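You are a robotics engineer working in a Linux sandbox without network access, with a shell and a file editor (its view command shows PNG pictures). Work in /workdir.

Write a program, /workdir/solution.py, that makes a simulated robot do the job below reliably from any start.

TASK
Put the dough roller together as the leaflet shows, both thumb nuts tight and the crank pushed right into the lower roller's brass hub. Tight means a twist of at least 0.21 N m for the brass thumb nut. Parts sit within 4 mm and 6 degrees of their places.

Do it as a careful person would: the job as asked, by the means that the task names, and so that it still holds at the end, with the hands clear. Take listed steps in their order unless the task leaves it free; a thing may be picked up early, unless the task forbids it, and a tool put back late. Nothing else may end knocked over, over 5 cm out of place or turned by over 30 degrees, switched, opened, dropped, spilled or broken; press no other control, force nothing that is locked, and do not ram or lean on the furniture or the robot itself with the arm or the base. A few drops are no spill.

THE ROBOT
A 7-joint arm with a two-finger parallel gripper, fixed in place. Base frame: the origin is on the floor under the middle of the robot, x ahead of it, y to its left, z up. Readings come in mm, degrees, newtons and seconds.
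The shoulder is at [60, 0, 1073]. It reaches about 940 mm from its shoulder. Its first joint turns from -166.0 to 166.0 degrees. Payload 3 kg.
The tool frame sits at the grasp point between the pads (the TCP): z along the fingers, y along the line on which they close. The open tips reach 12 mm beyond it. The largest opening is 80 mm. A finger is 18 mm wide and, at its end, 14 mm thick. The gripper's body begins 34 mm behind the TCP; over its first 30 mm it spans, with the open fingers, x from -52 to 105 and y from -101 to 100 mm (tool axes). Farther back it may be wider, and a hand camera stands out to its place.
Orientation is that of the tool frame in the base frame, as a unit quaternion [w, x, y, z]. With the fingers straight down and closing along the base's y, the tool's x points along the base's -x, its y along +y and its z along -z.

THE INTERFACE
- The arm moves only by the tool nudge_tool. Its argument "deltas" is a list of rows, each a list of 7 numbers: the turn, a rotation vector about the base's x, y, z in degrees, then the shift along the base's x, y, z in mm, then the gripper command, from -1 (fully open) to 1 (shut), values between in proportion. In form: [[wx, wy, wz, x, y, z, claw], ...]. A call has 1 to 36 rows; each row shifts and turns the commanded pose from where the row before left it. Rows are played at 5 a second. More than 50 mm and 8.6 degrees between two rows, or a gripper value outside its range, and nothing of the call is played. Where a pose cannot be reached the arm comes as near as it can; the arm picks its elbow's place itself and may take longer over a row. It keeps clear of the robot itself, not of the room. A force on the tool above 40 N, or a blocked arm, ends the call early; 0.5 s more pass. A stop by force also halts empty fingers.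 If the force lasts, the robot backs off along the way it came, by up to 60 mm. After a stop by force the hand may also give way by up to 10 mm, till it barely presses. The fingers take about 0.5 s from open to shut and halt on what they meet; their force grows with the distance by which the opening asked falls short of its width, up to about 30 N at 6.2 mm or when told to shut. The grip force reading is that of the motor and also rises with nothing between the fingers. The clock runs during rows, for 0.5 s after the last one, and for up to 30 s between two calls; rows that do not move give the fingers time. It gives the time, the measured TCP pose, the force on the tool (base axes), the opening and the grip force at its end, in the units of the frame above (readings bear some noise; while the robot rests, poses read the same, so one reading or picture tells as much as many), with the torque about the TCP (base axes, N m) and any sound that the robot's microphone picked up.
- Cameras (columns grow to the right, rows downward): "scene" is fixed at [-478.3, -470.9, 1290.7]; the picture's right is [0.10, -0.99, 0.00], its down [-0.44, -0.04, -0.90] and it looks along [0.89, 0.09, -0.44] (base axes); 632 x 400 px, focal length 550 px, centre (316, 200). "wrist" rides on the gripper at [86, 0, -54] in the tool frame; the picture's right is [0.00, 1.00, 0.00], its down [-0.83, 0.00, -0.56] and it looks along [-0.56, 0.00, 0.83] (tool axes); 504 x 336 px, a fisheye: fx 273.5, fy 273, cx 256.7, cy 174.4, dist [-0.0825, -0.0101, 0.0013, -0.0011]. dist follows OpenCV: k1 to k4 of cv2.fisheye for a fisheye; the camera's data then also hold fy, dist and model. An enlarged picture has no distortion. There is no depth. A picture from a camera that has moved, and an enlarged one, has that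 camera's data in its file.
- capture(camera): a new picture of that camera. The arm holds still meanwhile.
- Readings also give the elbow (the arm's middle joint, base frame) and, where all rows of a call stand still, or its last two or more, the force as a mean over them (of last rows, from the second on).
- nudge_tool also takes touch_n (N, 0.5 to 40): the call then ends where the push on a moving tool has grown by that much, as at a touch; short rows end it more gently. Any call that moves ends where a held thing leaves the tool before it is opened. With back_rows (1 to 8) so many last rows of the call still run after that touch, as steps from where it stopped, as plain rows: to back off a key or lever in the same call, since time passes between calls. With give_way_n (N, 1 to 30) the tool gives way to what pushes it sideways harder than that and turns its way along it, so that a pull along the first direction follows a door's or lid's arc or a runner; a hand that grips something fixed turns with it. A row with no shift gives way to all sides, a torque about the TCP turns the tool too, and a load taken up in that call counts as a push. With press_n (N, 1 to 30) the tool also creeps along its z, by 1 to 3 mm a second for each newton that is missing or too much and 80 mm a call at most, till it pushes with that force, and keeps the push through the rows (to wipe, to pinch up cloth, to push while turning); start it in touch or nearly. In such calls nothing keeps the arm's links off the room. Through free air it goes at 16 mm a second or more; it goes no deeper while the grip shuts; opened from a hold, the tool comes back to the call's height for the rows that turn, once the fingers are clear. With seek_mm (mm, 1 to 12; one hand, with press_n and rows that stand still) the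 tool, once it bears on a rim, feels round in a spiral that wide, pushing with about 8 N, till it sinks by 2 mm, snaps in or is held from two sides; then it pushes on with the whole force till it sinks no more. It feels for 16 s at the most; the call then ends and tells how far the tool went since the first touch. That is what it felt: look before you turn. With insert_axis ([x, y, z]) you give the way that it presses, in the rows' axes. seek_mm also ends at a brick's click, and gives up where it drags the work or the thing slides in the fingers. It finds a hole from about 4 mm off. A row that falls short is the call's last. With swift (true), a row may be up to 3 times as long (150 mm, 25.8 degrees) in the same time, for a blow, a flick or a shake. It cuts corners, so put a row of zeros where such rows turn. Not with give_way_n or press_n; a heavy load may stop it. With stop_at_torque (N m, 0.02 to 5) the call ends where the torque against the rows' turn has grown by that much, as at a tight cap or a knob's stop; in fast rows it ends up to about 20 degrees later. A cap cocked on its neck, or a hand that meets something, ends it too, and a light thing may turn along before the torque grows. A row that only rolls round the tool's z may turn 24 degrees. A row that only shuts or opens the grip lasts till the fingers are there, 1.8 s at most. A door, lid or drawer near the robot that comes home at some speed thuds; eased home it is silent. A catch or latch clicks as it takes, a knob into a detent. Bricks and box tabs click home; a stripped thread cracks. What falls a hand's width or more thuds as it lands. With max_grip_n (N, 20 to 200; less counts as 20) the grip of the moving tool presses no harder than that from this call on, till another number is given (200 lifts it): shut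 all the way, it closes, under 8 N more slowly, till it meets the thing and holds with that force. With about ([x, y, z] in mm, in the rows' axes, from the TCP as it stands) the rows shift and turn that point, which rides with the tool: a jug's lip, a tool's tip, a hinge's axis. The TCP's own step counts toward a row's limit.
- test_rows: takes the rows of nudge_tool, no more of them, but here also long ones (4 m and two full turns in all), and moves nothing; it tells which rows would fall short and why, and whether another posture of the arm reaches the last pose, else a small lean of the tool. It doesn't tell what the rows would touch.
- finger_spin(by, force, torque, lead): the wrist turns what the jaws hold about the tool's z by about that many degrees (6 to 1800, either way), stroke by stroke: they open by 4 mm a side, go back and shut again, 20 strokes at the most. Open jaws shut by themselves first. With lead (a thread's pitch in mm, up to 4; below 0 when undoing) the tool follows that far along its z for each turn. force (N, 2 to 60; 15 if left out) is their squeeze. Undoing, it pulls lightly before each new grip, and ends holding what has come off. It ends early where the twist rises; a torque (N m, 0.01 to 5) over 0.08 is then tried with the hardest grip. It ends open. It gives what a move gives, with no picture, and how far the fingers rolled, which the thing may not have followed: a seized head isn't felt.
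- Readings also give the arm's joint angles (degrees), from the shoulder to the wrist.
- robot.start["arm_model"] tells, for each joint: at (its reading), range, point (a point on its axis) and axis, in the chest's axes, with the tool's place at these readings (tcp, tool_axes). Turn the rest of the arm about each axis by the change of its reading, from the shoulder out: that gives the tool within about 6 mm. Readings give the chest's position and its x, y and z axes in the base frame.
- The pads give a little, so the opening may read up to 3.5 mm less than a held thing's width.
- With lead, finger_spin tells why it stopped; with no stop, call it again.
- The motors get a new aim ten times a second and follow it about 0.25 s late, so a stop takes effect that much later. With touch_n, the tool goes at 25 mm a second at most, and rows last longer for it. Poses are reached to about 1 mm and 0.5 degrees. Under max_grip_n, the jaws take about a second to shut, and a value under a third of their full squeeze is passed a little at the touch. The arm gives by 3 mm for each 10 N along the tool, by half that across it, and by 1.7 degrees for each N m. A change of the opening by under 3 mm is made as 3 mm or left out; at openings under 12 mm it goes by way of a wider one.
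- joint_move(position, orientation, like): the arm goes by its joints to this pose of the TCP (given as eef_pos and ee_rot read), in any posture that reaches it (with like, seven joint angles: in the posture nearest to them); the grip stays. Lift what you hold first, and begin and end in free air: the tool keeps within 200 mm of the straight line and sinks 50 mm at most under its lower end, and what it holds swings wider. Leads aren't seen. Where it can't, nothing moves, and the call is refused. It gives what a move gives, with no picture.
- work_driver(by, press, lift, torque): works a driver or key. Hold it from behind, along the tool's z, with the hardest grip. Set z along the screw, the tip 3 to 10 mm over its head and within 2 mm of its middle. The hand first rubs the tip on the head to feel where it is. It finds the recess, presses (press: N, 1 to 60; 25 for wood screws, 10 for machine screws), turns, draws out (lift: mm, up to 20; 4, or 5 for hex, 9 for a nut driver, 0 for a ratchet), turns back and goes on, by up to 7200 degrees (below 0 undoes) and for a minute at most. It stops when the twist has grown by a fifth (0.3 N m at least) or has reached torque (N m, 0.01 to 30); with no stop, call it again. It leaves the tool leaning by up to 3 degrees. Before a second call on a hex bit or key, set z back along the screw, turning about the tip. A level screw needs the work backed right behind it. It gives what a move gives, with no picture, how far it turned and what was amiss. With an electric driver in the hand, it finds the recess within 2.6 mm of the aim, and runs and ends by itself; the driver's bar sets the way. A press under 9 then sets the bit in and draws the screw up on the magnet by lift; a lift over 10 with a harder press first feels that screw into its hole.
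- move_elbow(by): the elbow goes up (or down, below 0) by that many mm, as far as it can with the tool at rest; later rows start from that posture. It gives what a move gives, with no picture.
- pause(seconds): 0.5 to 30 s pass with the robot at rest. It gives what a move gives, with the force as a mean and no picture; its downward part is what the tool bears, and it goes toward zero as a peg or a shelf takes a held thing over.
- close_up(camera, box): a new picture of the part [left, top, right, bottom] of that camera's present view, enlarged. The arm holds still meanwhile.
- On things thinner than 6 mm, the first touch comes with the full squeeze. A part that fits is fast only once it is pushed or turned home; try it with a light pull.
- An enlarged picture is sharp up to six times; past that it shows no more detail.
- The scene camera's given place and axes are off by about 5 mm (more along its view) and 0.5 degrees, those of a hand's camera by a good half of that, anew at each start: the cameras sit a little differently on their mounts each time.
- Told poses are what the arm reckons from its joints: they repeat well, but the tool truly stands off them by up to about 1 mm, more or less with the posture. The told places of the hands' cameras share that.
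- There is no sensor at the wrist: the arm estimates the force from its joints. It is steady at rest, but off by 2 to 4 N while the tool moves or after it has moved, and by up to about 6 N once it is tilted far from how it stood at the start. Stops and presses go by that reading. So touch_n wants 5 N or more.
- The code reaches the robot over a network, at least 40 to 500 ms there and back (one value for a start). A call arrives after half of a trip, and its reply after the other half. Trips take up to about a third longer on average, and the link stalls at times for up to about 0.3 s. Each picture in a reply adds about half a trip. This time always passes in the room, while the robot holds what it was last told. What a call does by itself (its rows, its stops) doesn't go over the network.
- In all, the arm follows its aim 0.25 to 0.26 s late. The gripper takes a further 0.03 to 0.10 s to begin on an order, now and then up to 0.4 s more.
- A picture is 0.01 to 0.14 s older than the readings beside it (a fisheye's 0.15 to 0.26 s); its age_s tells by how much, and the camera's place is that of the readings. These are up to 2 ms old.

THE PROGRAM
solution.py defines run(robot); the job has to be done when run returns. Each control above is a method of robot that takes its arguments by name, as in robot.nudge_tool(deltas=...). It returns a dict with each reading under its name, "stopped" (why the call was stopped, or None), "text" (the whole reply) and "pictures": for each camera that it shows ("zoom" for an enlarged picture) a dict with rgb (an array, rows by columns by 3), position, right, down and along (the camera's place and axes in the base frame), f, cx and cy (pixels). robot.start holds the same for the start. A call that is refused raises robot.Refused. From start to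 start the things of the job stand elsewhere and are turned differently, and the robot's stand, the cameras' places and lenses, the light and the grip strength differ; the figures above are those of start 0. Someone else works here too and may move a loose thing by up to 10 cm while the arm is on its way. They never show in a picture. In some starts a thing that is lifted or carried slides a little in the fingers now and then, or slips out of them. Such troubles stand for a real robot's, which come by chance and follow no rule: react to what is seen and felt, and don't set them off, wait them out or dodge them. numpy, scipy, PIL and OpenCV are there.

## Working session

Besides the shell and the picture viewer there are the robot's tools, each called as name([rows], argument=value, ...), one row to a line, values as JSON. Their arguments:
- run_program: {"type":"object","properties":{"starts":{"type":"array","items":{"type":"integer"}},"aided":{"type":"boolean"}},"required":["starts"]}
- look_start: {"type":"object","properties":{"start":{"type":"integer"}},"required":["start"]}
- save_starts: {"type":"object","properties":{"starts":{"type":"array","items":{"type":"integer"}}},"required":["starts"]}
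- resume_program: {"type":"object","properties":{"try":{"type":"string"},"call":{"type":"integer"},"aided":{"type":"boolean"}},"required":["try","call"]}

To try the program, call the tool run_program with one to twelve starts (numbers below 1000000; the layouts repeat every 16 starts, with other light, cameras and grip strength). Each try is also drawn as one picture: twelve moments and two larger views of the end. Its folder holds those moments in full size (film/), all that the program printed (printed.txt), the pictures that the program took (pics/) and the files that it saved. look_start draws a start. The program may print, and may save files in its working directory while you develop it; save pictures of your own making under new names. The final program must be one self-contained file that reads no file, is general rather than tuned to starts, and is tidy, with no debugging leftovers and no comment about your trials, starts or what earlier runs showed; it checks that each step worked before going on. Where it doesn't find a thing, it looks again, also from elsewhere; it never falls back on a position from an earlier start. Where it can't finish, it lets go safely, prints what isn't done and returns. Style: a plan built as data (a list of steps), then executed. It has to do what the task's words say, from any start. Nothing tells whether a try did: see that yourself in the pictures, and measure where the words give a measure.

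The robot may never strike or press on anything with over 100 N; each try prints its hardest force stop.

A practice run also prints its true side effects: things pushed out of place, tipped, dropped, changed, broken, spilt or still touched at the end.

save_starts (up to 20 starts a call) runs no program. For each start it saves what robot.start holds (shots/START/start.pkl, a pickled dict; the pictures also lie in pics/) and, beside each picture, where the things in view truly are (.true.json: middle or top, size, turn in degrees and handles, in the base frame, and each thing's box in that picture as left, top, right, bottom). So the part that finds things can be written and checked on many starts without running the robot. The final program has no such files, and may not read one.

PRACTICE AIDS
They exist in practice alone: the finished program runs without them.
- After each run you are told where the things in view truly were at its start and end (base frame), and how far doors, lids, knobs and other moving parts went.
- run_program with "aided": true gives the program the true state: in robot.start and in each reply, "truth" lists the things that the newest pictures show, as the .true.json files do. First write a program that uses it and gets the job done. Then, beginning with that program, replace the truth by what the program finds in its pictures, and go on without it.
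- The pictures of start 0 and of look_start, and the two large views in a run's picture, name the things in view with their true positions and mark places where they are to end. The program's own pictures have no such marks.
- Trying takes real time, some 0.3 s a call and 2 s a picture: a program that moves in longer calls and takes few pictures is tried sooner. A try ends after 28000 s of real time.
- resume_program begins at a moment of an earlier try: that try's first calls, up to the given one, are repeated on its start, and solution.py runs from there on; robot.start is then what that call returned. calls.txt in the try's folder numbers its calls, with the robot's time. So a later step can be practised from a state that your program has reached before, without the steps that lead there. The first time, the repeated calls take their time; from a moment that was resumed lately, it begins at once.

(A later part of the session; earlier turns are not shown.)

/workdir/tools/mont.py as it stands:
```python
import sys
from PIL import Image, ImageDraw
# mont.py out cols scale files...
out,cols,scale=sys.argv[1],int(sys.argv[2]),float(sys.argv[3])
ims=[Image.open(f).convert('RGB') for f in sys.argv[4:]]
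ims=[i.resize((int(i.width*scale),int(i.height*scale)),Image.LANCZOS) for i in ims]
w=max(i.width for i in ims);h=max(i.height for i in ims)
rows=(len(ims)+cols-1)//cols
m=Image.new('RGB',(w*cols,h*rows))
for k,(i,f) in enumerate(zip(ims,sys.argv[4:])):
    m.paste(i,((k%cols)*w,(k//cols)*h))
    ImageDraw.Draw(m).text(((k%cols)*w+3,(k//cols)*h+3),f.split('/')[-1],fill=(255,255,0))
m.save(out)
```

run_program(starts=[48,49,50,51,54,59,61,63])

```text
start 48: the program ran to its end; ended at 1297 s after 590 calls; force stops 1, the hardest at 40 N; side effects: none; picture: runs/023_start48/film.png
truly, at the start (base frame, mm): dough roller frame middle [481.0, -386.0, 831.0], turned -129.0 degrees; steel flour pan middle [358.0, -618.0, 750.0], turned -169.0 degrees; cream bearing block middle [546.0, -159.0, 763.0], turned 107.0 degrees; cream bearing block middle [392.0, -132.0, 763.0], turned 51.0 degrees; cream bearing block middle [547.0, -65.0, 763.0], turned 126.0 degrees; cream bearing block middle [622.0, -83.0, 763.0], turned 170.0 degrees; black pressure pad middle [384.0, -277.0, 748.0], turned 144.0 degrees; black pressure pad middle [470.0, -56.0, 748.0], turned -122.0 degrees; drive roller middle [645.0, -158.0, 768.0], turned -134.0 degrees; plain roller middle [707.0, -200.0, 768.0], turned -134.0 degrees; green bridge plate middle [236.0, -534.0, 752.0], turned -138.0 degrees; crank with a red handle middle [292.0, -342.0, 748.0], turned 127.0 degrees; brass thumb nut middle [203.0, -421.0, 748.0], turned -36.0 degrees; brass thumb nut middle [147.0, -516.0, 748.0], turned 116.0 degrees; wooden roller cradle middle [679.0, -174.0, 755.0], turned -134.0 degrees
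truly, at the end (base frame, mm): dough roller frame middle [481.0, -386.0, 831.0], turned -129.0 degrees; steel flour pan middle [481.0, -386.0, 773.0], turned 51.0 degrees; cream bearing block middle [546.0, -159.0, 763.0], turned 107.0 degrees; cream bearing block middle [392.0, -132.0, 763.0], turned 51.0 degrees; cream bearing block middle [427.0, -452.0, 814.0], turned -129.0 degrees; cream bearing block middle [20.0, -595.0, 763.0], turned -120.0 degrees; black pressure pad middle [384.0, -277.0, 748.0], turned 144.0 degrees; black pressure pad middle [470.0, -56.0, 748.0], turned -122.0 degrees; drive roller middle [645.0, -158.0, 768.0], turned -134.0 degrees; plain roller middle [707.0, -200.0, 768.0], turned -134.0 degrees; green bridge plate middle [236.0, -534.0, 752.0], turned -138.0 degrees; crank with a red handle middle [292.0, -342.0, 748.0], turned 127.0 degrees; brass thumb nut middle [203.0, -421.0, 748.0], turned -36.0 degrees; brass thumb nut middle [147.0, -516.0, 748.0], turned 116.0 degrees
first lower bearing block: the arm was stopped on its way
first lower bearing block: the bearing block does not go into its seat
first lower bearing block: the bearing block does not go into its seat
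first lower bearing block: the bearing block does not go into its seat
first lower bearing block: the bearing block does not go into its seat
first lower bearing block: the bearing block does not go into its seat
first lower bearing block: the bearing block does not go into its seat
Not done: first lower bearing block; second lower bearing block; drive roller; turn its socket within the hand's reach; first upper bearing block; second upper bearing block; plain roller; first pressure pad; second pressure pad; bridge plate; first thumb nut; second thumb nut; tighten both thumb nuts; crank into the brass hub

start 49: the program ran to its end; ended at 249 s after 112 calls; force stops 0; side effects: none; picture: runs/023_start49/film.png
truly, at the start (base frame, mm): dough roller frame middle [403.0, 382.0, 831.0], turned -31.0 degrees; steel flour pan middle [628.0, 249.0, 750.0], turned -11.0 degrees; cream bearing block middle [252.0, 303.0, 763.0], turned 172.0 degrees; cream bearing block middle [154.0, 306.0, 763.0], turned 19.0 degrees; cream bearing block middle [293.0, 260.0, 763.0], turned 80.0 degrees; cream bearing block middle [58.0, 414.0, 763.0], turned 143.0 degrees; black pressure pad middle [191.0, 405.0, 748.0], turned 71.0 degrees; black pressure pad middle [108.0, 462.0, 748.0], turned 67.0 degrees; drive roller middle [227.0, 581.0, 768.0], turned -57.0 degrees; plain roller middle [282.0, 633.0, 768.0], turned -57.0 degrees; green bridge plate middle [527.0, 152.0, 752.0], turned -45.0 degrees; crank with a red handle middle [364.0, 167.0, 748.0], turned -67.0 degrees; brass thumb nut middle [440.0, 14.0, 748.0], turned -27.0 degrees; brass thumb nut middle [507.0, -19.0, 748.0], turned 44.0 degrees; wooden roller cradle middle [250.0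, 612.0, 755.0], turned -57.0 degrees
truly, at the end (base frame, mm): dough roller frame middle [403.0, 382.0, 831.0], turned -31.0 degrees; steel flour pan middle [628.0, 249.0, 750.0], turned -11.0 degrees; cream bearing block middle [252.0, 303.0, 763.0], turned 172.0 degrees; cream bearing block middle [154.0, 306.0, 763.0], turned 19.0 degrees; cream bearing block middle [293.0, 260.0, 763.0], turned 80.0 degrees; cream bearing block middle [58.0, 414.0, 763.0], turned 143.0 degrees; black pressure pad middle [191.0, 405.0, 748.0], turned 71.0 degrees; black pressure pad middle [108.0, 462.0, 748.0], turned 67.0 degrees; drive roller middle [227.0, 581.0, 768.0], turned -57.0 degrees; plain roller middle [282.0, 633.0, 768.0], turned -57.0 degrees; green bridge plate middle [527.0, 152.0, 752.0], turned -45.0 degrees; crank with a red handle middle [364.0, 167.0, 748.0], turned -67.0 degrees; brass thumb nut middle [440.0, 14.0, 748.0], turned -27.0 degrees; brass thumb nut middle [507.0, -19.0, 748.0], turned 44.0 degrees; wooden roller cradle middle [250.0, 612.0, 755.0], turned -57.0 degrees; leaflet middle [611.0, 585.0, 873.0], turned -52.0 degrees
measure the frame: the frame does not show clearly
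measure the frame: the frame does not show clearly
measure the frame: the frame does not show clearly
measure the frame: the frame does not show clearly
measure the frame: the frame does not show clearly
measure the frame: the frame does not show clearly
measure the frame: the frame does not show clearly
Not done: measure the frame; find the parts; choose the crank's side; flour pan onto the base; first lower bearing block; second lower bearing block; drive roller; turn its socket within the hand's reach; first upper bearing block; second upper bearing block; plain roller; first pressure pad; second pressure pad; bridge plate; first thumb nut; second thumb nut; tighten both thumb nuts; crank into the brass hub

start 50: the program ran to its end; ended at 943 s after 474 calls; force stops 1, the hardest at 50 N; side effects: none; picture: runs/023_start50/film.png
truly, at the start (base frame, mm): dough roller frame middle [414.0, 541.0, 831.0], turned -45.0 degrees; steel flour pan middle [732.0, 488.0, 750.0], turned -123.0 degrees; cream bearing block middle [257.0, 487.0, 763.0], turned -12.0 degrees; cream bearing block middle [127.0, 698.0, 763.0], turned 2.0 degrees; cream bearing block middle [389.0, 732.0, 763.0], turned -64.0 degrees; cream bearing block middle [477.0, 669.0, 763.0], turned 2.0 degrees; black pressure pad middle [110.0, 584.0, 748.0], turned 69.0 degrees; black pressure pad middle [223.0, 617.0, 748.0], turned 14.0 degrees; drive roller middle [194.0, 774.0, 768.0], turned -54.0 degrees; plain roller middle [247.0, 827.0, 768.0], turned -54.0 degrees; green bridge plate middle [552.0, 303.0, 752.0], turned -40.0 degrees; crank with a red handle middle [321.0, 397.0, 748.0], turned -120.0 degrees; brass thumb nut middle [570.0, 167.0, 748.0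], turned -52.0 degrees; brass thumb nut middle [753.0, 256.0, 748.0], turned -33.0 degrees
truly, at the end (base frame, mm): dough roller frame middle [412.0, 541.0, 831.0], turned -44.0 degrees; steel flour pan middle [414.0, 540.0, 773.0], turned -45.0 degrees; cream bearing block middle [351.0, 601.0, 814.0], turned -44.0 degrees; cream bearing block middle [473.0, 481.0, 814.0], turned 136.0 degrees; cream bearing block middle [344.0, 692.0, 753.0], turned -170.0 degrees; cream bearing block middle [610.0, 353.0, 763.0], turned -37.0 degrees; black pressure pad middle [110.0, 584.0, 748.0], turned 69.0 degrees; black pressure pad middle [223.0, 617.0, 748.0], turned 14.0 degrees; drive roller middle [194.0, 774.0, 768.0], turned -54.0 degrees; plain roller middle [247.0, 827.0, 768.0], turned -54.0 degrees; green bridge plate middle [552.0, 303.0, 752.0], turned -40.0 degrees; crank with a red handle middle [321.0, 397.0, 748.0], turned -120.0 degrees; brass thumb nut middle [570.0, 167.0, 748.0], turned -52.0 degrees; brass thumb nut middle [753.0, 256.0, 748.0], turned -33.0 degrees
second lower bearing block: the arm was stopped on its way
second lower bearing block: the bearing block slipped out of the fingers
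second lower bearing block: the bearing block is not where it was
second lower bearing block: the bearing block does not go into its seat
second lower bearing block: the bearing block does not go into its seat
second lower bearing block: the bearing block does not go into its seat
second lower bearing block: the bearing block slipped out of the fingers
Not done: second lower bearing block; drive roller; turn its socket within the hand's reach; first upper bearing block; second upper bearing block; plain roller; first pressure pad; second pressure pad; bridge plate; first thumb nut; second thumb nut; tighten both thumb nuts; crank into the brass hub

start 51: the program ran to its end; ended at 1116 s after 632 calls; force stops 1, the hardest at 40 N; side effects: none; picture: runs/023_start51/film.png
truly, at the start (base frame, mm): dough roller frame middle [385.0, 435.0, 831.0], turned -42.0 degrees; steel flour pan middle [653.0, 356.0, 750.0], turned -41.0 degrees; cream bearing block middle [120.0, 439.0, 763.0], turned -96.0 degrees; cream bearing block middle [24.0, 566.0, 763.0], turned -130.0 degrees; cream bearing block middle [487.0, 520.0, 763.0], turned -128.0 degrees; cream bearing block middle [289.0, 316.0, 763.0], turned -153.0 degrees; black pressure pad middle [233.0, 368.0, 748.0], turned -156.0 degrees; black pressure pad middle [178.0, 416.0, 748.0], turned 28.0 degrees; drive roller middle [190.0, 632.0, 768.0], turned -51.0 degrees; plain roller middle [240.0, 688.0, 768.0], turned -51.0 degrees; green bridge plate middle [556.0, 206.0, 752.0], turned -41.0 degrees; crank with a red handle middle [415.0, 179.0, 748.0], turned -137.0 degrees; brass thumb nut middle [516.0, 129.0, 748.0], turned 7.0 degrees; brass thumb nut middle [609.0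, 47.0, 748.0], turned -145.0 degrees
truly, at the end (base frame, mm): dough roller frame middle [384.0, 435.0, 831.0], turned -42.0 degrees; steel flour pan middle [384.0, 434.0, 773.0], turned 139.0 degrees; cream bearing block middle [447.0, 379.0, 814.0], turned -42.0 degrees; cream bearing block middle [82.0, 530.0, 763.0], turned -150.0 degrees; cream bearing block middle [487.0, 520.0, 763.0], turned -128.0 degrees; cream bearing block middle [320.0, 492.0, 814.0], turned 138.0 degrees; black pressure pad middle [233.0, 368.0, 748.0], turned -156.0 degrees; black pressure pad middle [178.0, 416.0, 748.0], turned 28.0 degrees; drive roller middle [190.0, 632.0, 768.0], turned -51.0 degrees; plain roller middle [240.0, 688.0, 768.0], turned -51.0 degrees; green bridge plate middle [556.0, 206.0, 752.0], turned -41.0 degrees; crank with a red handle middle [415.0, 179.0, 748.0], turned -137.0 degrees; brass thumb nut middle [516.0, 129.0, 748.0], turned 7.0 degrees; brass thumb nut middle [609.0, 47.0, 748.0], turned -145.0 degrees; wooden roller cradle middle [210.0, 664.0, 755.0], turned -51.0 degrees
second lower bearing block: the arm was stopped on its way
second lower bearing block: the bearing block does not go into its seat
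second lower bearing block: the bearing block does not go into its seat
second lower bearing block: the bearing block does not go into its seat
second lower bearing block: the bearing block does not go into its seat
second lower bearing block: the bearing block does not go into its seat
second lower bearing block: the bearing block does not go into its seat
Not done: second lower bearing block; drive roller; turn its socket within the hand's reach; first upper bearing block; second upper bearing block; plain roller; first pressure pad; second pressure pad; bridge plate; first thumb nut; second thumb nut; tighten both thumb nuts; crank into the brass hub

start 54: the program ran to its end; ended at 517 s after 178 calls; force stops 0; side effects: none; picture: runs/023_start54/film.png
truly, at the start (base frame, mm): dough roller frame middle [459.0, 430.0, 831.0], turned 49.0 degrees; steel flour pan middle [827.0, 334.0, 750.0], turned -47.0 degrees; cream bearing block middle [237.0, 573.0, 763.0], turned -73.0 degrees; cream bearing block middle [191.0, 670.0, 763.0], turned -66.0 degrees; cream bearing block middle [96.0, 684.0, 763.0], turned -143.0 degrees; cream bearing block middle [535.0, 581.0, 763.0], turned 54.0 degrees; black pressure pad middle [230.0, 489.0, 748.0], turned 29.0 degrees; black pressure pad middle [380.0, 536.0, 748.0], turned -114.0 degrees; drive roller middle [368.0, 640.0, 768.0], turned -46.0 degrees; plain roller middle [413.0, 700.0, 768.0], turned -46.0 degrees; green bridge plate middle [720.0, 160.0, 752.0], turned 126.0 degrees; crank with a red handle middle [582.0, 295.0, 748.0], turned -161.0 degrees; brass thumb nut middle [477.0, 218.0, 748.0], turned -24.0 degrees; brass thumb nut middle [558.0, 195.0, 748.0], turned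 115.0 degrees
truly, at the end (base frame, mm): dough roller frame middle [459.0, 430.0, 831.0], turned 49.0 degrees; steel flour pan middle [458.0, 432.0, 776.0], turned -131.0 degrees; cream bearing block middle [237.0, 573.0, 763.0], turned -73.0 degrees; cream bearing block middle [191.0, 670.0, 763.0], turned -66.0 degrees; cream bearing block middle [96.0, 684.0, 763.0], turned -143.0 degrees; cream bearing block middle [535.0, 581.0, 763.0], turned 54.0 degrees; black pressure pad middle [230.0, 489.0, 748.0], turned 29.0 degrees; black pressure pad middle [380.0, 536.0, 748.0], turned -114.0 degrees; drive roller middle [368.0, 640.0, 768.0], turned -46.0 degrees; plain roller middle [413.0, 700.0, 768.0], turned -46.0 degrees; green bridge plate middle [720.0, 160.0, 752.0], turned 126.0 degrees; crank with a red handle middle [582.0, 295.0, 748.0], turned -161.0 degrees; brass thumb nut middle [477.0, 218.0, 748.0], turned -24.0 degrees; brass thumb nut middle [558.0, 195.0, 748.0], turned 115.0 degrees; wooden roller cradle middle [385.0, 674.0, 755.0], turned -46.0 degrees
flour pan onto the base: the flour pan does not sit in its place
flour pan onto the base: the hand can't get at the flour pan
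flour pan onto the base: the flour pan is not where it was
flour pan onto the base: the hand can't get at the flour pan
flour pan onto the base: the hand can't get at the flour pan
flour pan onto the base: the hand can't get at the flour pan
flour pan onto the base: the hand can't get at the flour pan
Not done: flour pan onto the base; first lower bearing block; second lower bearing block; drive roller; turn its socket within the hand's reach; first upper bearing block; second upper bearing block; plain roller; first pressure pad; second pressure pad; bridge plate; first thumb nut; second thumb nut; tighten both thumb nuts; crank into the brass hub

start 59: the program ran to its end; ended at 1166 s after 424 calls; force stops 0; side effects: none; picture: runs/023_start59/film.png
truly, at the start (base frame, mm): dough roller frame middle [496.0, 473.0, 831.0], turned 40.0 degrees; steel flour pan middle [756.0, 258.0, 750.0], turned -47.0 degrees; cream bearing block middle [427.0, 599.0, 763.0], turned 29.0 degrees; cream bearing block middle [276.0, 531.0, 763.0], turned -170.0 degrees; cream bearing block middle [373.0, 359.0, 763.0], turned -146.0 degrees; cream bearing block middle [87.0, 619.0, 763.0], turned 33.0 degrees; black pressure pad middle [282.0, 382.0, 748.0], turned -160.0 degrees; black pressure pad middle [149.0, 535.0, 748.0], turned -87.0 degrees; drive roller middle [284.0, 669.0, 768.0], turned -59.0 degrees; plain roller middle [341.0, 718.0, 768.0], turned -59.0 degrees; green bridge plate middle [554.0, 245.0, 752.0], turned -42.0 degrees; crank with a red handle middle [415.0, 254.0, 748.0], turned 134.0 degrees; brass thumb nut middle [471.0, 165.0, 748.0], turned -57.0 degrees; brass thumb nut middle [658.0, 160.0, 748.0], turned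 -140.0 degrees; wooden roller cradle middle [308.0, 699.0, 755.0], turned -59.0 degrees
truly, at the end (base frame, mm): dough roller frame middle [496.0, 471.0, 831.0], turned 39.0 degrees; steel flour pan middle [496.0, 469.0, 773.0], turned 39.0 degrees; cream bearing block middle [430.0, 417.0, 815.0], turned 40.0 degrees; cream bearing block middle [562.0, 524.0, 814.0], turned 39.0 degrees; cream bearing block middle [562.0, 524.0, 861.0], turned -141.0 degrees; cream bearing block middle [430.0, 417.0, 862.0], turned -141.0 degrees; black pressure pad middle [430.0, 417.0, 893.0], turned -142.0 degrees; drive roller middle [487.0, 463.0, 830.0], turned -141.0 degrees; plain roller middle [496.0, 470.0, 877.0], turned -141.0 degrees; green bridge plate middle [497.0, 470.0, 913.0], turned 39.0 degrees; crank with a red handle middle [415.0, 254.0, 748.0], turned 134.0 degrees; brass thumb nut middle [446.0, 397.0, 915.0], turned -92.0 degrees; brass thumb nut middle [546.0, 544.0, 915.0], turned 7.0 degrees; leaflet middle [693.0, 648.0, 873.0], turned -47.0 degrees; wooden roller cradle middle [309.0, 699.0, 755.0], turned -59.0 degrees
first upper bearing block: the bearing block is not where it was
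tighten both thumb nuts: a thumb nut does not show on its stud
tighten both thumb nuts: a thumb nut does not show on its stud
tighten both thumb nuts: a thumb nut does not show on its stud
tighten both thumb nuts: a thumb nut does not show on its stud
tighten both thumb nuts: a thumb nut does not show on its stud
tighten both thumb nuts: a thumb nut does not show on its stud
tighten both thumb nuts: a thumb nut does not show on its stud
Not done: tighten both thumb nuts; crank into the brass hub

start 61: the program ran to its end; ended at 1278 s after 673 calls; force stops 1, the hardest at 40 N; side effects: none; picture: runs/023_start61/film.png
truly, at the start (base frame, mm): dough roller frame middle [522.0, 522.0, 831.0], turned -141.0 degrees; steel flour pan middle [782.0, 418.0, 750.0], turned -104.0 degrees; cream bearing block middle [259.0, 568.0, 763.0], turned -138.0 degrees; cream bearing block middle [161.0, 571.0, 763.0], turned -3.0 degrees; cream bearing block middle [120.0, 624.0, 763.0], turned 53.0 degrees; cream bearing block middle [411.0, 636.0, 763.0], turned 118.0 degrees; black pressure pad middle [175.0, 667.0, 748.0], turned 7.0 degrees; black pressure pad middle [286.0, 507.0, 748.0], turned -60.0 degrees; drive roller middle [267.0, 741.0, 768.0], turned -22.0 degrees; plain roller middle [283.0, 814.0, 768.0], turned -22.0 degrees; green bridge plate middle [663.0, 267.0, 752.0], turned 130.0 degrees; crank with a red handle middle [449.0, 297.0, 748.0], turned -17.0 degrees; brass thumb nut middle [566.0, 230.0, 748.0], turned 1.0 degrees; brass thumb nut middle [527.0, 187.0, 748.0], turned 97.0 degrees
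truly, at the end (base frame, mm): dough roller frame middle [522.0, 522.0, 831.0], turned -141.0 degrees; steel flour pan middle [524.0, 523.0, 776.0], turned 40.0 degrees; cream bearing block middle [456.0, 469.0, 814.0], turned -142.0 degrees; cream bearing block middle [708.0, 38.0, 763.0], turned 121.0 degrees; cream bearing block middle [361.0, 390.0, 763.0], turned 0.0 degrees; cream bearing block middle [588.0, 576.0, 814.0], turned 39.0 degrees; black pressure pad middle [175.0, 667.0, 748.0], turned 7.0 degrees; black pressure pad middle [286.0, 507.0, 748.0], turned -60.0 degrees; drive roller middle [267.0, 741.0, 768.0], turned -22.0 degrees; plain roller middle [283.0, 814.0, 768.0], turned -22.0 degrees; green bridge plate middle [663.0, 267.0, 752.0], turned 130.0 degrees; crank with a red handle middle [449.0, 297.0, 748.0], turned -17.0 degrees; brass thumb nut middle [566.0, 230.0, 748.0], turned 1.0 degrees; brass thumb nut middle [527.0, 187.0, 748.0], turned 97.0 degrees
measure the frame: the frame does not show clearly
second lower bearing block: the arm was stopped on its way
second lower bearing block: the bearing block does not go into its seat
second lower bearing block: the bearing block does not go into its seat
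second lower bearing block: the bearing block does not go into its seat
second lower bearing block: the bearing block does not go into its seat
second lower bearing block: the bearing block does not go into its seat
second lower bearing block: the bearing block does not go into its seat
Not done: second lower bearing block; drive roller; turn its socket within the hand's reach; first upper bearing block; second upper bearing block; plain roller; first pressure pad; second pressure pad; bridge plate; first thumb nut; second thumb nut; tighten both thumb nuts; crank into the brass hub

start 63: the program ran to its end; ended at 1038 s after 513 calls; force stops 1, the hardest at 47 N; side effects: none; picture: runs/023_start63/film.png
truly, at the start (base frame, mm): dough roller frame middle [502.0, 110.0, 831.0], turned -161.0 degrees; steel flour pan middle [628.0, -85.0, 750.0], turned 166.0 degrees; cream bearing block middle [348.0, 283.0, 763.0], turned 82.0 degrees; cream bearing block middle [463.0, 435.0, 763.0], turned 92.0 degrees; cream bearing block middle [669.0, 164.0, 763.0], turned 60.0 degrees; cream bearing block middle [473.0, 266.0, 763.0], turned -167.0 degrees; black pressure pad middle [692.0, 252.0, 748.0], turned -132.0 degrees; black pressure pad middle [722.0, 382.0, 748.0], turned 136.0 degrees; drive roller middle [549.0, 381.0, 768.0], turned -93.0 degrees; plain roller middle [624.0, 390.0, 768.0], turned -93.0 degrees; green bridge plate middle [480.0, -165.0, 752.0], turned -90.0 degrees; crank with a red handle middle [370.0, -95.0, 748.0], turned 58.0 degrees; brass thumb nut middle [385.0, -187.0, 748.0], turned -92.0 degrees; brass thumb nut middle [357.0, -240.0, 748.0], turned 29.0 degrees; wooden roller cradle middle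 [586.0, 392.0, 755.0], turned -93.0 degrees
truly, at the end (base frame, mm): dough roller frame middle [501.0, 109.0, 831.0], turned -160.0 degrees; steel flour pan middle [500.0, 108.0, 773.0], turned 20.0 degrees; cream bearing block middle [399.0, -461.0, 763.0], turned 61.0 degrees; cream bearing block middle [391.0, 405.0, 763.0], turned -149.0 degrees; cream bearing block middle [422.0, 81.0, 814.0], turned -160.0 degrees; cream bearing block middle [635.0, -49.0, 763.0], turned -30.0 degrees; black pressure pad middle [692.0, 252.0, 748.0], turned -132.0 degrees; black pressure pad middle [722.0, 382.0, 748.0], turned 136.0 degrees; drive roller middle [549.0, 381.0, 768.0], turned -93.0 degrees; plain roller middle [624.0, 390.0, 768.0], turned -93.0 degrees; green bridge plate middle [480.0, -165.0, 752.0], turned -90.0 degrees; crank with a red handle middle [370.0, -95.0, 748.0], turned 58.0 degrees; brass thumb nut middle [385.0, -187.0, 748.0], turned -92.0 degrees; brass thumb nut middle [357.0, -240.0, 748.0], turned 29.0 degrees; wooden roller cradle middle [586.0, 392.0, 755.0], turned -93.0 degrees
first lower bearing block: the arm was stopped on its way
first lower bearing block: the bearing block does not go into its seat
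first lower bearing block: the bearing block does not go into its seat
first lower bearing block: the bearing block is not where it was
first lower bearing block: the bearing block does not go into its seat
first lower bearing block: the bearing block does not go into its seat
first lower bearing block: the bearing block does not go into its seat
Not done: first lower bearing block; second lower bearing block; drive roller; turn its socket within the hand's reach; first upper bearing block; second upper bearing block; plain roller; first pressure pad; second pressure pad; bridge plate; first thumb nut; second thumb nut; tighten both thumb nuts; crank into the brass hub
```

```bash
cd /workdir; for s in 48 50 51 61 63; do echo == $s; grep -n -B7 -A1 "stopped on its way" runs/023_start$s/log.txt | cut -c1-230; done
```

```text
== 48
34- 176   take bearing block [545.6 -65.7 763.4] cost 0.5 open 40.8
35- 181     sight bearing block o4 sup 0.97 n 500 d [ 1.3  0.7  0.2  0.  -0.   0.4] at [546.9 -65.  763.6] 126
36- 185   took True gap 24.8
37- 192     check_grasp bearing block o5 sup 0.86 n 495 d [-0.4 -0.2 -0.3 -0.2  0.1  0. ]
38- 192     fit frame sup 0.85 n 362 d [-0.   0.1  0.  -0.  -0.  -0. ]
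39- 201   inserted [-0.5 -0.2 32.5  0.   0.1  0. ] F [-0.3  0.5  0.3]
40- 205     stop #74 s are from after the stop); the commanded pose is now the measured one [414.1, -428.7, 911.7] F [-1.0, -0.1, 0.8] gap 31.8
41: 205   TROUBLE #74 put_in the arm was stopped on its way
42- 205   look_again
== 50
55- 224   take bearing block [255.7 485.9 763.6] cost 0.5 open 40.8
56- 228     sight bearing block o11 sup 0.94 n 500 d [ 0.1  1.1  0.3  0.   0.  -1.2] at [255.8 487.  763.9] -12
57- 232   took True gap 24.8
58- 238     check_grasp bearing block o12 sup 0.82 n 495 d [-0.4  0.2  0.2  0.   0.7  0. ]
59- 238     fit frame sup 0.86 n 343 d [-0.1  0.2 -0.  -0.  -0.   0.2]
60- 245   inserted [-0.4  0.6 31.9 -0.1  0.1  0.4] F [-1.1 -0.1 -0.8]
61- 249     stop #119 s are from after the stop); the commanded pose is now the measured one [365.2, 628.3, 911.4] F [-1.4, 0.7, 2.1] gap 31.7
62: 249   TROUBLE #119 put_in the arm was stopped on its way
63- 249   look_again
== 51
42- 203   take bearing block [288.6 316.  762.5] cost 0.5 open 40.8
43- 207     sight bearing block o7 sup 0.99 n 500 d [-0.7  0.9  0.3  0.   0.   0. ] at [287.9 316.9 762.8] 27
44- 213   took True gap 25.0
45- 220     check_grasp bearing block o8 sup 0.83 n 492 d [-0.8  0.6 -0.1 -0.3  0.6  0.1]
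46- 220     fit frame sup 0.91 n 350 d [-0.   0.3 -0.   0.  -0.  -0. ]
47- 229   inserted [ 0.1  0.6 34.5 -0.2 -0.1  0.1] F [ 0.  -0.6  1.2]
48- 233     stop #102 s are from after the stop); the commanded pose is now the measured one [331.7, 520.0, 911.1] F [0.1, -2.7, 2.4] gap 31.7
49: 233   TROUBLE #102 put_in the arm was stopped on its way
50- 233   look_again
== 61
47- 247     fit frame sup 0.77 n 358 d [ 0.6  0.3 -0.  -0.   0.  -0.1]
48- 253     stop #115 ommanded pose now lies on the row's line, as far along as the tool got [589.0, 575.3, 939.8] F [-0.2, -0.7, -0.4] gap 24.8
49- 255     stop #116 ommanded pose now lies on the row's line, as far along as the tool got [589.0, 575.2, 939.7] F [0.1, -0.8, 0.5] gap 24.8
50- 259     check_grasp bearing block o9 sup 0.77 n 495 d [-0.7 -0.   2.1  0.1  8.   0. ]
51- 259     fit frame sup 0.77 n 308 d [ 0.8  0.3  0.  -0.   0.  -0. ]
52- 270   inserted [ 0.5  0.5 32.2  0.1 -0.  -0.3] F [ 1.3 -0.6 -0.4]
53- 273     stop #128 s are from after the stop); the commanded pose is now the measured one [597.1, 548.7, 912.0] F [-1.0, -1.7, 2.6] gap 31.9
54: 273   TROUBLE #128 put_in the arm was stopped on its way
55- 273   look_again
== 63
33- 178   take bearing block [668.  164.5 764.3] cost 0.5 open 40.8
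34- 183     sight bearing block o4 sup 0.99 n 500 d [ 1.   0.   0.3 -0.  -0.   0.9] at [669.  164.5 764.6] 60
35- 188   took True gap 24.8
36- 197     check_grasp bearing block o5 sup 0.77 n 500 d [ 0.   0.2 -0.7 -0.5 -0.6  0.2]
37- 197     fit frame sup 0.82 n 384 d [-0.4 -0.  -0.1 -0.  -0.   0. ]
38- 203   inserted [-0.3 -0.1 34.1 -0.1  0.  -0.1] F [-2.3  0.5  0.6]
39- 207     stop #79 s are from after the stop); the commanded pose is now the measured one [423.2, 109.4, 911.7] F [-1.3, 1.0, 4.6] gap 31.9
40: 207   TROUBLE #79 put_in the arm was stopped on its way
41- 207   look_again
```

```bash
cd /workdir; head -12 runs/023_start49/log.txt | cut -c1-230; head -12 runs/023_start61/log.txt | cut -c1-230;  echo; grep -A16 "flour pan onto" runs/023_start54/log.txt | cut -c1-230; grep -A30 "tighten both" runs/023_start59/log.txt | cut -c1-200
```

```text
   0 STEP #0 find the frame and the leaflet t 0.0 J [ 70  -9   0 136   0  54  71]
  37     refine frame o0 sup 0.57 n 2000 d [-4.5 -4.3  5.3  0.   0.  -2.3] at [400.7 375.7 836. ] -31
  43     refine leaflet o0 sup 0.43 n 785 d [-5.6  7.7  0.1  0.   0.  -1.9] at [612.2 589.7 877.9] -52
  43 STEP #20 measure the frame t 35.0 J [  23   13   -8  115    4   23 -183]
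  68     fit frame sup 0.45 n 3000 d [ 1.3  2.2 -6.  -0.   0.   0.6] at [402.9 376.9 739.4  -0.    0.  -30.5] mend [-2.1 -0.   4.8 -0.1  0.2 -0.3]
  68   TROUBLE #33 measure_frame the frame does not show clearly
  89     fit frame sup 0.46 n 3000 d [ 1.6  2.2 -5.8 -0.   0.   1. ] at [403.3 376.8 739.6  -0.    0.  -30.2] mend [-2.8  0.3  5.1 -0.1  0.3 -0.5]
  89   TROUBLE #46 measure_frame the frame does not show clearly
 107     fit frame sup 0.43 n 3000 d [ 1.5  2.2 -6.6 -0.   0.   0.9] at [403.2 376.9 738.7  -0.    0.  -30.2] mend [-2.3  0.2  5.5 -0.1  0.2 -0.5]
 107   TROUBLE #59 measure_frame the frame does not show clearly
 128     fit frame sup 0.45 n 3000 d [ 1.4  2.3 -6.4 -0.   0.   0.9] at [403.1 377.  739.   -0.    0.  -30.2] mend [-2.3  0.1  5.4 -0.1  0.2 -0.5]
 128   TROUBLE #72 measure_frame the frame does not show clearly
   0 STEP #0 find the frame and the leaflet t 0.0 J [ 56  -5   0 122   0  63  56]
  37     refine frame o0 sup 0.59 n 2000 d [ 4.1 -0.4 -3.2  0.   0.  -4.5] at [519.  519.7 827.3] -141
  43     refine leaflet o0 sup 0.69 n 644 d [-3.9 -2.1 -0.1  0.   0.  -1.3] at [649.5 744.5 869.1] -47
  43 STEP #20 measure the frame t 35.7 J [  12   13    3  115   -1   22 -179]
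  68     fit frame sup 0.47 n 3000 d [-2.4 -0.6 -2.6 -0.1 -0.  -0.7] at [ 520.5  521.6  734.1   -0.     0.1 -142.1] mend [ 1.4 -3.   5.4  0.1 -0.1  0.6]
  68   TROUBLE #33 measure_frame the frame does not show clearly
  88     fit frame sup 0.88 n 3000 d [-3.2 -0.2  5.5  0.  -0.  -0.1] at [ 521.4  521.8  742.1   -0.1   -0.  -141.4] mend [ 0.5 -2.8 -2.6  0.1  0.1  0. ]
  89     refine leaflet o0 sup 0.89 n 640 d [0.6 2.8 0.1 0.  0.  0.1] at [650.1 747.3 874.6] -47
  89 STEP #46 find the parts t 102.6 J [  37   16   13  110  -22   33 -143]
  92     refine bridge plate o0 sup 0.87 n 2000 d [ 1.   3.  -0.6  0.   0.  -3.6] at [662.5 266.5 753.2] 130
  99     refine cradle o0 sup 0.61 n 1389 d [ 1.3 -3.4  0.   0.   0.  -3.7] at [268.  777.6 757.6] 159
 105     refine drive roller o0 sup 0.68 n 1490 d [ 6.6  0.1  0.1  0.   0.  -4.9] at [266.7 739.6 769.9] -21

 130 STEP #36 flour pan onto the base t 101.3 J [ 52  21   8 116  -4  43 103]
 130   take flour pan [828.  334.6 751.6] cost 0.5 open 18.5
 136     sight flour pan o1 sup 0.92 n 389 d [-0.3  0.3  0.2 -0.  -0.  -0.3] at [827.6 334.9 751.7] -47
 143   took True gap 2.6
 155     check_grasp flour pan o2 sup 0.89 n 317 d [-0.1 -1.3  5.1  2.4  0.1  0.1]
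 155     fit frame sup 0.86 n 470 d [ 0.5  0.3 -0.1 -0.  -0.   0.1]
 165     stop #57 ommanded pose now lies on the row's line, as far along as the tool got [419.5, 467.8, 789.4] F [-0.6, 0.7, 0.9] gap 2.6
 165   inserted [-1.1 -0.3  1.7  0.2 -0.1 -0.1] F [-0.6  0.7  0.9]
 170     check_seat flour pan o3 sup 0.86 n 233 d [-0.9 -2.3  2.2 -1.3  0.7  0.1]
 178     check_seat flour pan o4 sup 0.73 n 730 d [-0.8 -0.4  3.3 -2.7 -0.3 -0. ]
 185     check_seat flour pan o5 sup 0.81 n 971 d [-0.8 -1.2  2.3 -3.3  0.1 -0.2]
 185   TROUBLE #65 put_in the flour pan does not sit in its place
 185   look_again
 209     refine bridge plate o0 sup 0.89 n 1694 d [ 1.9 -3.2 -0.5  0.   0.   0.5] at [721.1 159.7 753. ] -54
 211     refine cradle o0 sup 0.55 n 2000 d [ 0.3  2.5 -0.   0.   0.  -1.1] at [385.8 674.  757.3] -46
 213     refine drive roller o0 sup 0.77 n 1793 d [ 2.9  6.1 -0.3  0.   0.  -1.5] at [369.1 640.3 769.2] -46
 215     refine flour pan o0 sup 0.83 n 47 d [-10.7   1.    0.    0.    0.    9.3] at [461.7 438.5 751.8] 133
 547 STEP #323 tighten both thumb nuts t 607.7 J [ 43  39   8  74  -6  67 -48]
 550     fit thumb nut sup 0.45 n 130 d [ 0.1  0.2 -4.  -0.1  0.1 -0. ]
 550     fit thumb nut sup 0.99 n 130 d [-0.1 -0.1  4.8  0.  -0.  -0. ]
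 550     fit thumb nut sup 0.99 n 130 d [-0.  -0.1  1.9  0.  -0.  -0. ]
 550     fit thumb nut sup 0.99 n 130 d [-0.  -0.1 -1.1  0.  -0.  -0. ]
 550   nut height 7.9 [85. 26.]
 624     spin #333 {'by': 900.0, 'force': 15, 'torque': 0.08, 'lead': 1.25} rolled 820.0 None [-0.21, 0.12, 0.19]
 629     fit thumb nut sup 0.97 n 130 d [-0.  -0.1  4.9 -0.   0.  -0. ]
 629     fit thumb nut sup 0.97 n 130 d [ 0.  -0.1  2.  -0.   0.  -0. ]
 629     fit thumb nut sup 0.97 n 130 d [ 0.  -0.1 -1.  -0.   0.  -0. ]
 629     fit thumb nut sup 0.97 n 130 d [ 0.1 -0.1 -4.  -0.   0.  -0. ]
 629   nut height 5.0 [85. 26.]
 691     spin #340 {'by': 900.0, 'force': 15, 'torque': 0.08, 'lead': 1.25} rolled 701.0 None [-0.33, 0.06, 0.18]
 695     fit thumb nut sup 0.96 n 130 d [ 0.  -0.   2.7  0.   0.1 -0. ]
 695     fit thumb nut sup 0.96 n 130 d [ 0.  -0.  -0.3  0.   0.1 -0. ]
 695     fit thumb nut sup 0.96 n 130 d [ 0.1 -0.  -3.2  0.   0.1 -0. ]
 695     fit thumb nut sup 0.18 n 130 d [ 0.   0.1 -1.9 -0.   0.  -0. ]
 695   nut height 2.8 [85. 26.]
 764     spin #348 {'by': 900.0, 'force': 15, 'torque': 0.08, 'lead': 1.25} rolled 747.0 the twist at the wrist rose to the torque asked for [-0.05, 0.04, 0.05]
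 768     fit thumb nut sup 0.24 n 130 d [ 0.1 -0.1 -2.4  0.1  0.  -0. ]
 768     fit thumb nut sup 0.99 n 130 d [-0.1  0.6  4.1 -0.2 -0.  -0. ]
 768     fit thumb nut sup 0.99 n 130 d [-0.1  0.6  1.2 -0.2 -0.  -0. ]
 768     fit thumb nut sup 0.99 n 130 d [-0.1  0.6 -1.8 -0.2 -0.  -0. ]
 768   nut height 7.2 [-85. -26.]
 815     spin #356 {'by': 900.0, 'force': 15, 'torque': 0.3, 'lead': 1.25} rolled 900.0 None [0.11, 0.09, 0.03]
 819     fit thumb nut sup 0.99 n 130 d [-0.1  0.3  4.  -0.1  0.  -0. ]
 819     fit thumb nut sup 0.99 n 130 d [-0.1  0.3  1.  -0.1 -0.  -0. ]
 819     fit thumb nut sup 0.99 n 130 d [-0.   0.3 -1.9 -0.1 -0.  -0. ]
 819     fit thumb nut sup 0.41 n 130 d [ 0.   0.2 -3.  -0.1 -0.  -0. ]
 819   nut height 4.0 [-85. -26.]
 883     spin #363 {'by': 900.0, 'force': 15, 'torque': 0.3, 'lead': 1.25} rolled 900.0 None [0.0, 0.06, 0.11]
```

```bash
cd /workdir; grep -A70 "tighten both" runs/023_start59/log.txt | tail -40 | head -24| cut -c1-200; ls runs/023_start59/pics | tail -30 | grep png | tr '\n' ' '; python tools/mont.py /tmp/a.png 3 0.8 runs/023_start54/o002*.jpg runs/023_start54/o003*.jpg runs/023_start61/o002*.jpg $(ls runs/023_start59/pics/*zoom.png | tail -9 | head -3)
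```

```text
 886     fit thumb nut sup 0.99 n 130 d [-0.   0.4  1.1 -0.2  0.  -0. ]
 886     fit thumb nut sup 0.98 n 130 d [-0.   0.4 -1.9 -0.2  0.  -0. ]
 886     fit thumb nut sup 0.33 n 130 d [-0.  -0.  -0.2  0.  -0.  -0. ]
 886     fit thumb nut sup 0.24 n 130 d [-0.   0.  -0.8 -0.  -0.  -0. ]
 886   nut height 1.1 [-85. -26.]
 937     spin #374 {'by': 900.0, 'force': 15, 'torque': 0.3, 'lead': 1.25} rolled 243.0 the twist at the wrist rose to the torque asked for [0.1, 0.01, 0.02]
 941     fit thumb nut sup 0.99 n 130 d [ 0.  -0.1  0.2 -0.1 -0.  -0. ]
 941     fit thumb nut sup 0.99 n 130 d [ 0.1 -0.1 -2.8 -0.1 -0.  -0. ]
 941     fit thumb nut sup 0.12 n 130 d [ 0.   0.1 -0.2 -0.   0.  -0. ]
 941     fit thumb nut sup 0.14 n 130 d [ 0.   0.1  0.5 -0.   0.  -0. ]
 941   nut height 0.2 [85. 26.]
1029     spin #382 {'by': 900.0, 'force': 15, 'torque': 0.3, 'lead': 1.25} rolled 463.0 the twist at the wrist rose to the torque asked for [-0.11, 0.21, 0.2]
1033     fit thumb nut sup 0.31 n 130 d [-0.   0.3 -1.7 -0.1 -0.  -0. ]
1033     fit thumb nut sup 0.25 n 130 d [-0.   0.   1.6 -0.   0.  -0. ]
1033     fit thumb nut sup 0.29 n 130 d [-0.   0.  -0.3  0.  -0.  -0. ]
1033     fit thumb nut sup 0.25 n 130 d [ 0.  -0.  -1.2  0.  -0.  -0. ]
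1033   TROUBLE #387 over_nut a thumb nut does not show on its stud
1036     fit thumb nut sup 0.96 n 130 d [ 0.3 -0.  -1.  -0.1  0.3 -0. ]
1036     fit thumb nut sup 0.96 n 130 d [ 0.4 -0.  -4.  -0.1  0.3 -0. ]
1036     fit thumb nut sup 0.10 n 130 d [-0.   0.   1.3 -0.  -0.  -0. ]
1036     fit thumb nut sup 0.10 n 130 d [ 0.   0.  -0.7 -0.   0.  -0. ]
1036   nut height -1.0 [85. 26.]
1038     fit thumb nut sup 0.30 n 130 d [-0.   0.2 -1.1 -0.1 -0.  -0. ]
1038     fit thumb nut sup 0.28 n 130 d [-0.   0.1  1.8 -0.  -0.  -0. ]
413_zoom.png 426_zoom.png 435_zoom.png 438_zoom.png 441_zoom.png 444_zoom.png 447_zoom.png 450_zoom.png 453_zoom.png 456_zoom.png 459_zoom.png 462_zoom.png 465_zoom.png 468_zoom.png 471_zoom.png 
```

View /tmp/a.png

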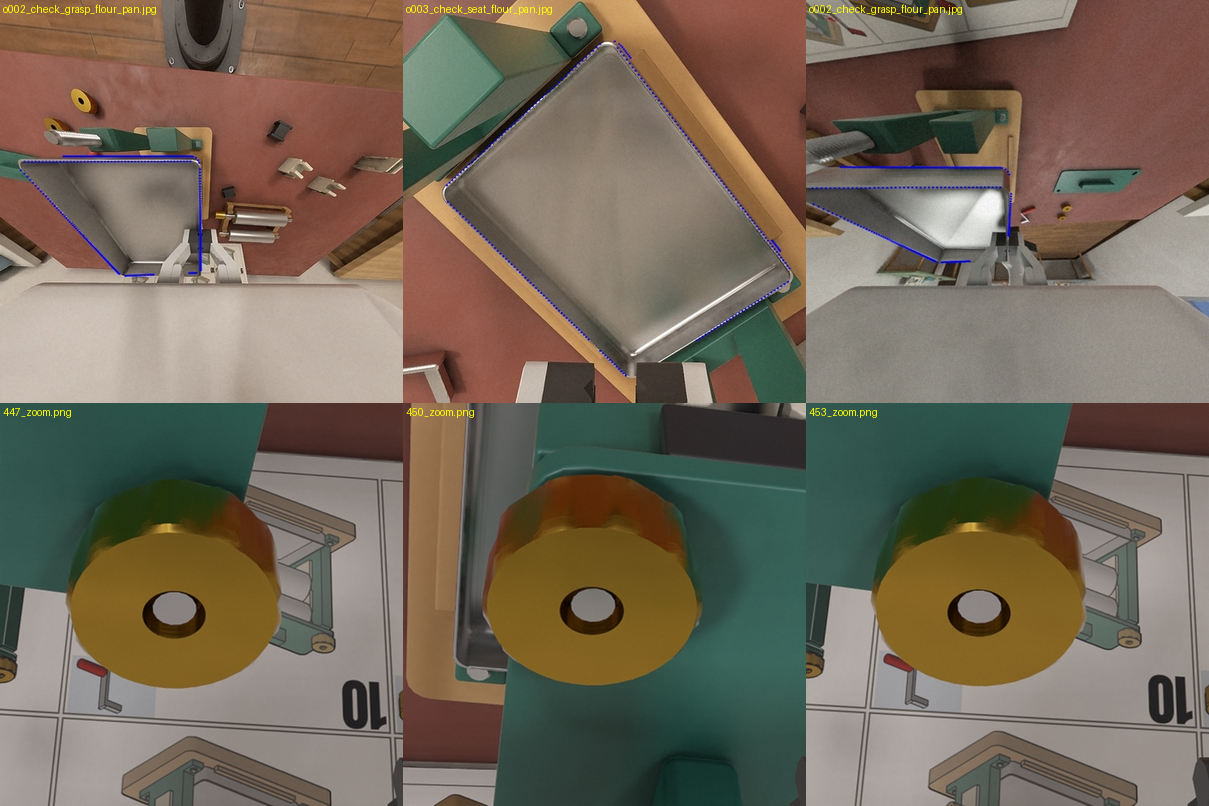

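```bash
cd /workdir; for d in runs/02[013]_*; do echo "== $d"; grep -A14 "flour pan onto" $d/log.txt | grep -E "pan o[0-9]|took|inserted|stop|fit frame" | head -7 | cut -c6-150 | sed 's/ommanded pose.*got//'; done
```

```text
== runs/020_start18
== runs/020_start22
== runs/020_start23
== runs/020_start26
== runs/020_start29
== runs/020_start30
== runs/021_start17
    sight flour pan o1 sup 0.81 n 333 d [ 2.9 -4.1  0.3  0.   0.   0.2] at [629.2 247.9 751.2] 169
  took True gap 2.6
    check_grasp flour pan o2 sup 0.86 n 329 d [-1.8 -0.4  1.   0.4 -0.4  0.2]
    fit frame sup 0.88 n 489 d [-0.3 -0.5 -0.1  0.   0.  -0. ]
    stop #50  [377.4, 334.4, 783.2] F [-0.5, -0.3, 1.1] gap 2.6
  inserted [-0.2 -0.6  0.5 -0.  -0.2 -0.1] F [-0.5 -0.3  1.1]
    check_seat flour pan o3 sup 0.98 n 219 d [-1.4  1.3  1.8 -0.6 -0.1  0. ]
== runs/021_start19
    sight flour pan o1 sup 0.87 n 332 d [ 2.1  0.6 -0.   0.   0.  -0.3] at [655.1 355.  750.5] 139
  took True gap 2.9
    check_grasp flour pan o2 sup 0.88 n 310 d [ 0.7 -1.1  5.5  1.9  0.8  0.4]
    fit frame sup 0.90 n 476 d [ 0.1  0.1  0.  -0.  -0.   0. ]
    stop #54  [347.3, 395.0, 788.0] F [1.6, 0.1, 0.4] gap 2.9
  inserted [ 0.3  0.2  0.9  0.1 -0.4  0. ] F [1.6 0.1 0.4]
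    check_seat flour pan o3 sup 0.92 n 366 d [-0.6 -0.7  0.7 -0.5  0.3  0.4]
== runs/021_start34
    sight flour pan o1 sup 0.85 n 465 d [ 3.   0.5  0.3 -0.   0.  -0.4] at [732.5 488.8 749.9] 56
  took False gap 18.7
    sight flour pan o2 sup 0.81 n 374 d [-0.3 -3.  -0.2 -0.1 -0.  -0.2] at [732.3 485.8 749.7] 56
  took True gap 2.5
    stop #51  [582.2, 445.3, 758.7] F [1.6, 1.0, 1.0] gap 2.5
    sight flour pan o3 sup 0.88 n 470 d [-1.9  1.9 -0.4 -0.   0.  -0.5] at [653.  446.7 749.3] 0
  took True gap 2.5
== runs/023_start48
    sight flour pan o1 sup 0.86 n 457 d [-4.3  0.6  0.   0.   0.   0.1] at [ 355.8 -618.2  750. ] 11
  took True gap 2.6
    check_grasp flour pan o2 sup 0.95 n 374 d [ 2.2 -0.3  1.  -0.4 -0.6 -0.1]
    fit frame sup 0.96 n 463 d [ 0.3  0.2  0.  -0.  -0.   0.1]
    stop #51  [441.3, -350.2, 782.3] F [-2.0, 0.8, -0.5] gap 2.6
  inserted [-0.8  1.   0.4  0.2  0.3  0.4] F [-2.   0.8 -0.5]
    check_seat flour pan o3 sup 0.96 n 290 d [0.  0.3 0.3 0.8 0.1 0.3]
== runs/023_start49
== runs/023_start50
    sight flour pan o1 sup 0.83 n 451 d [ 6.9  4.9  0.1  0.   0.  -0.2] at [735.2 493.8 750.5] -123
  took False gap 18.8
    sight flour pan o2 sup 0.95 n 362 d [-3.1 -6.2  0.2  0.  -0.  -0. ] at [732.1 487.5 750.6] -123
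  took False gap 18.8
    sight flour pan o3 sup 0.76 n 323 d [ 1.1  3.5  0.1 -0.  -0.   0. ] at [733.2 491.1 750.8] -123
  took False gap 18.8
    sight flour pan o4 sup 0.95 n 362 d [-1.1 -3.1 -0.2  0.   0.   0. ] at [732.1 488.  750.5] -123
== runs/023_start51
    sight flour pan o1 sup 0.85 n 320 d [-0.8  0.4 -0.3  0.  -0.  -0.4] at [653.  356.5 749. ] -41
  took True gap 2.6
    check_grasp flour pan o2 sup 0.91 n 292 d [-0.9 -0.3  3.3  0.7 -0.9 -0. ]
    fit frame sup 0.88 n 445 d [0.3 0.1 0.1 0.  0.  0.1]
    stop #52  [348.0, 395.3, 788.1] F [1.0, -0.5, -0.5] gap 2.6
  inserted [ 0.2  0.4 -1.  -0.4 -0.4  0.3] F [ 1.2 -2.1  2.4]
    check_seat flour pan o3 sup 1.00 n 282 d [-0.1  1.   0.6 -0.7 -0.1  0.4]
== runs/023_start54
    sight flour pan o1 sup 0.92 n 389 d [-0.3  0.3  0.2 -0.  -0.  -0.3] at [827.6 334.9 751.7] -47
  took True gap 2.6
    check_grasp flour pan o2 sup 0.89 n 317 d [-0.1 -1.3  5.1  2.4  0.1  0.1]
    fit frame sup 0.86 n 470 d [ 0.5  0.3 -0.1 -0.  -0.   0.1]
    stop #57  [419.5, 467.8, 789.4] F [-0.6, 0.7, 0.9] gap 2.6
  inserted [-1.1 -0.3  1.7  0.2 -0.1 -0.1] F [-0.6  0.7  0.9]
    check_seat flour pan o3 sup 0.86 n 233 d [-0.9 -2.3  2.2 -1.3  0.7  0.1]
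== runs/023_start59
    sight flour pan o1 sup 0.98 n 390 d [ 0.9 -1.2  0.1 -0.  -0.  -0.2] at [756.4 257.2 749.9] 133
  took True gap 2.6
    check_grasp flour pan o2 sup 0.84 n 362 d [-0.1  1.2  1.9 -0.2  0.1 -0.2]
    fit frame sup 0.91 n 496 d [ 0.4  0.3  0.   0.  -0.  -0. ]
  inserted [ 0.  -0.5 -0.4 -0.3 -0.1  0.2] F [0.6 0.3 1.1]
    check_seat flour pan o3 sup 0.87 n 214 d [ 0.7  1.4 -0.7  0.3  0.4  0.1]
  took True gap 24.7
== runs/023_start61
    sight flour pan o1 sup 0.74 n 478 d [ 1.  -0.3 -0.3  0.  -0.   0.3] at [780.9 416.8 751.8] -104
  took True gap 2.5
    check_grasp flour pan o2 sup 0.86 n 266 d [-3.  -0.2  5.5  2.4 -0.7  0.8]
    fit frame sup 0.84 n 500 d [ 1.1 -0.1 -0.1  0.   0.  -0. ]
  inserted [ 0.1 -0.2  1.5  0.1  0.6 -0.4] F [-2.1 -0.1  5.3]
    check_seat flour pan o3 sup 0.88 n 433 d [-0.9  0.5 -0.  -3.6 -0.9  0.9]
  took True gap 24.8
== runs/023_start63
    sight flour pan o1 sup 0.78 n 457 d [ 2.   1.8  0.1  0.   0.  -0.2] at [627.5 -84.7 751.5] -14
  took True gap 2.7
    check_grasp flour pan o2 sup 0.87 n 280 d [-0.9 -0.   5.2  2.2 -0.1  0.1]
    fit frame sup 0.85 n 451 d [ 0.3  0.8  0.  -0.  -0.   0. ]
  inserted [-0.5  1.  -1.3  0.   0.1  0. ] F [-0.8  2.7  1.2]
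    check_seat flour pan o3 sup 0.89 n 288 d [ 0.5  0.8 -1.2 -1.1  0.9  0.6]
  took True gap 24.8grep: runs/020_start18/log.txt: No such file or directory
grep: runs/020_start22/log.txt: No such file or directory
grep: runs/020_start23/log.txt: No such file or directory
grep: runs/020_start26/log.txt: No such file or directory
grep: runs/020_start29/log.txt: No such file or directory
grep: runs/020_start30/log.txt: No such file or directory
```

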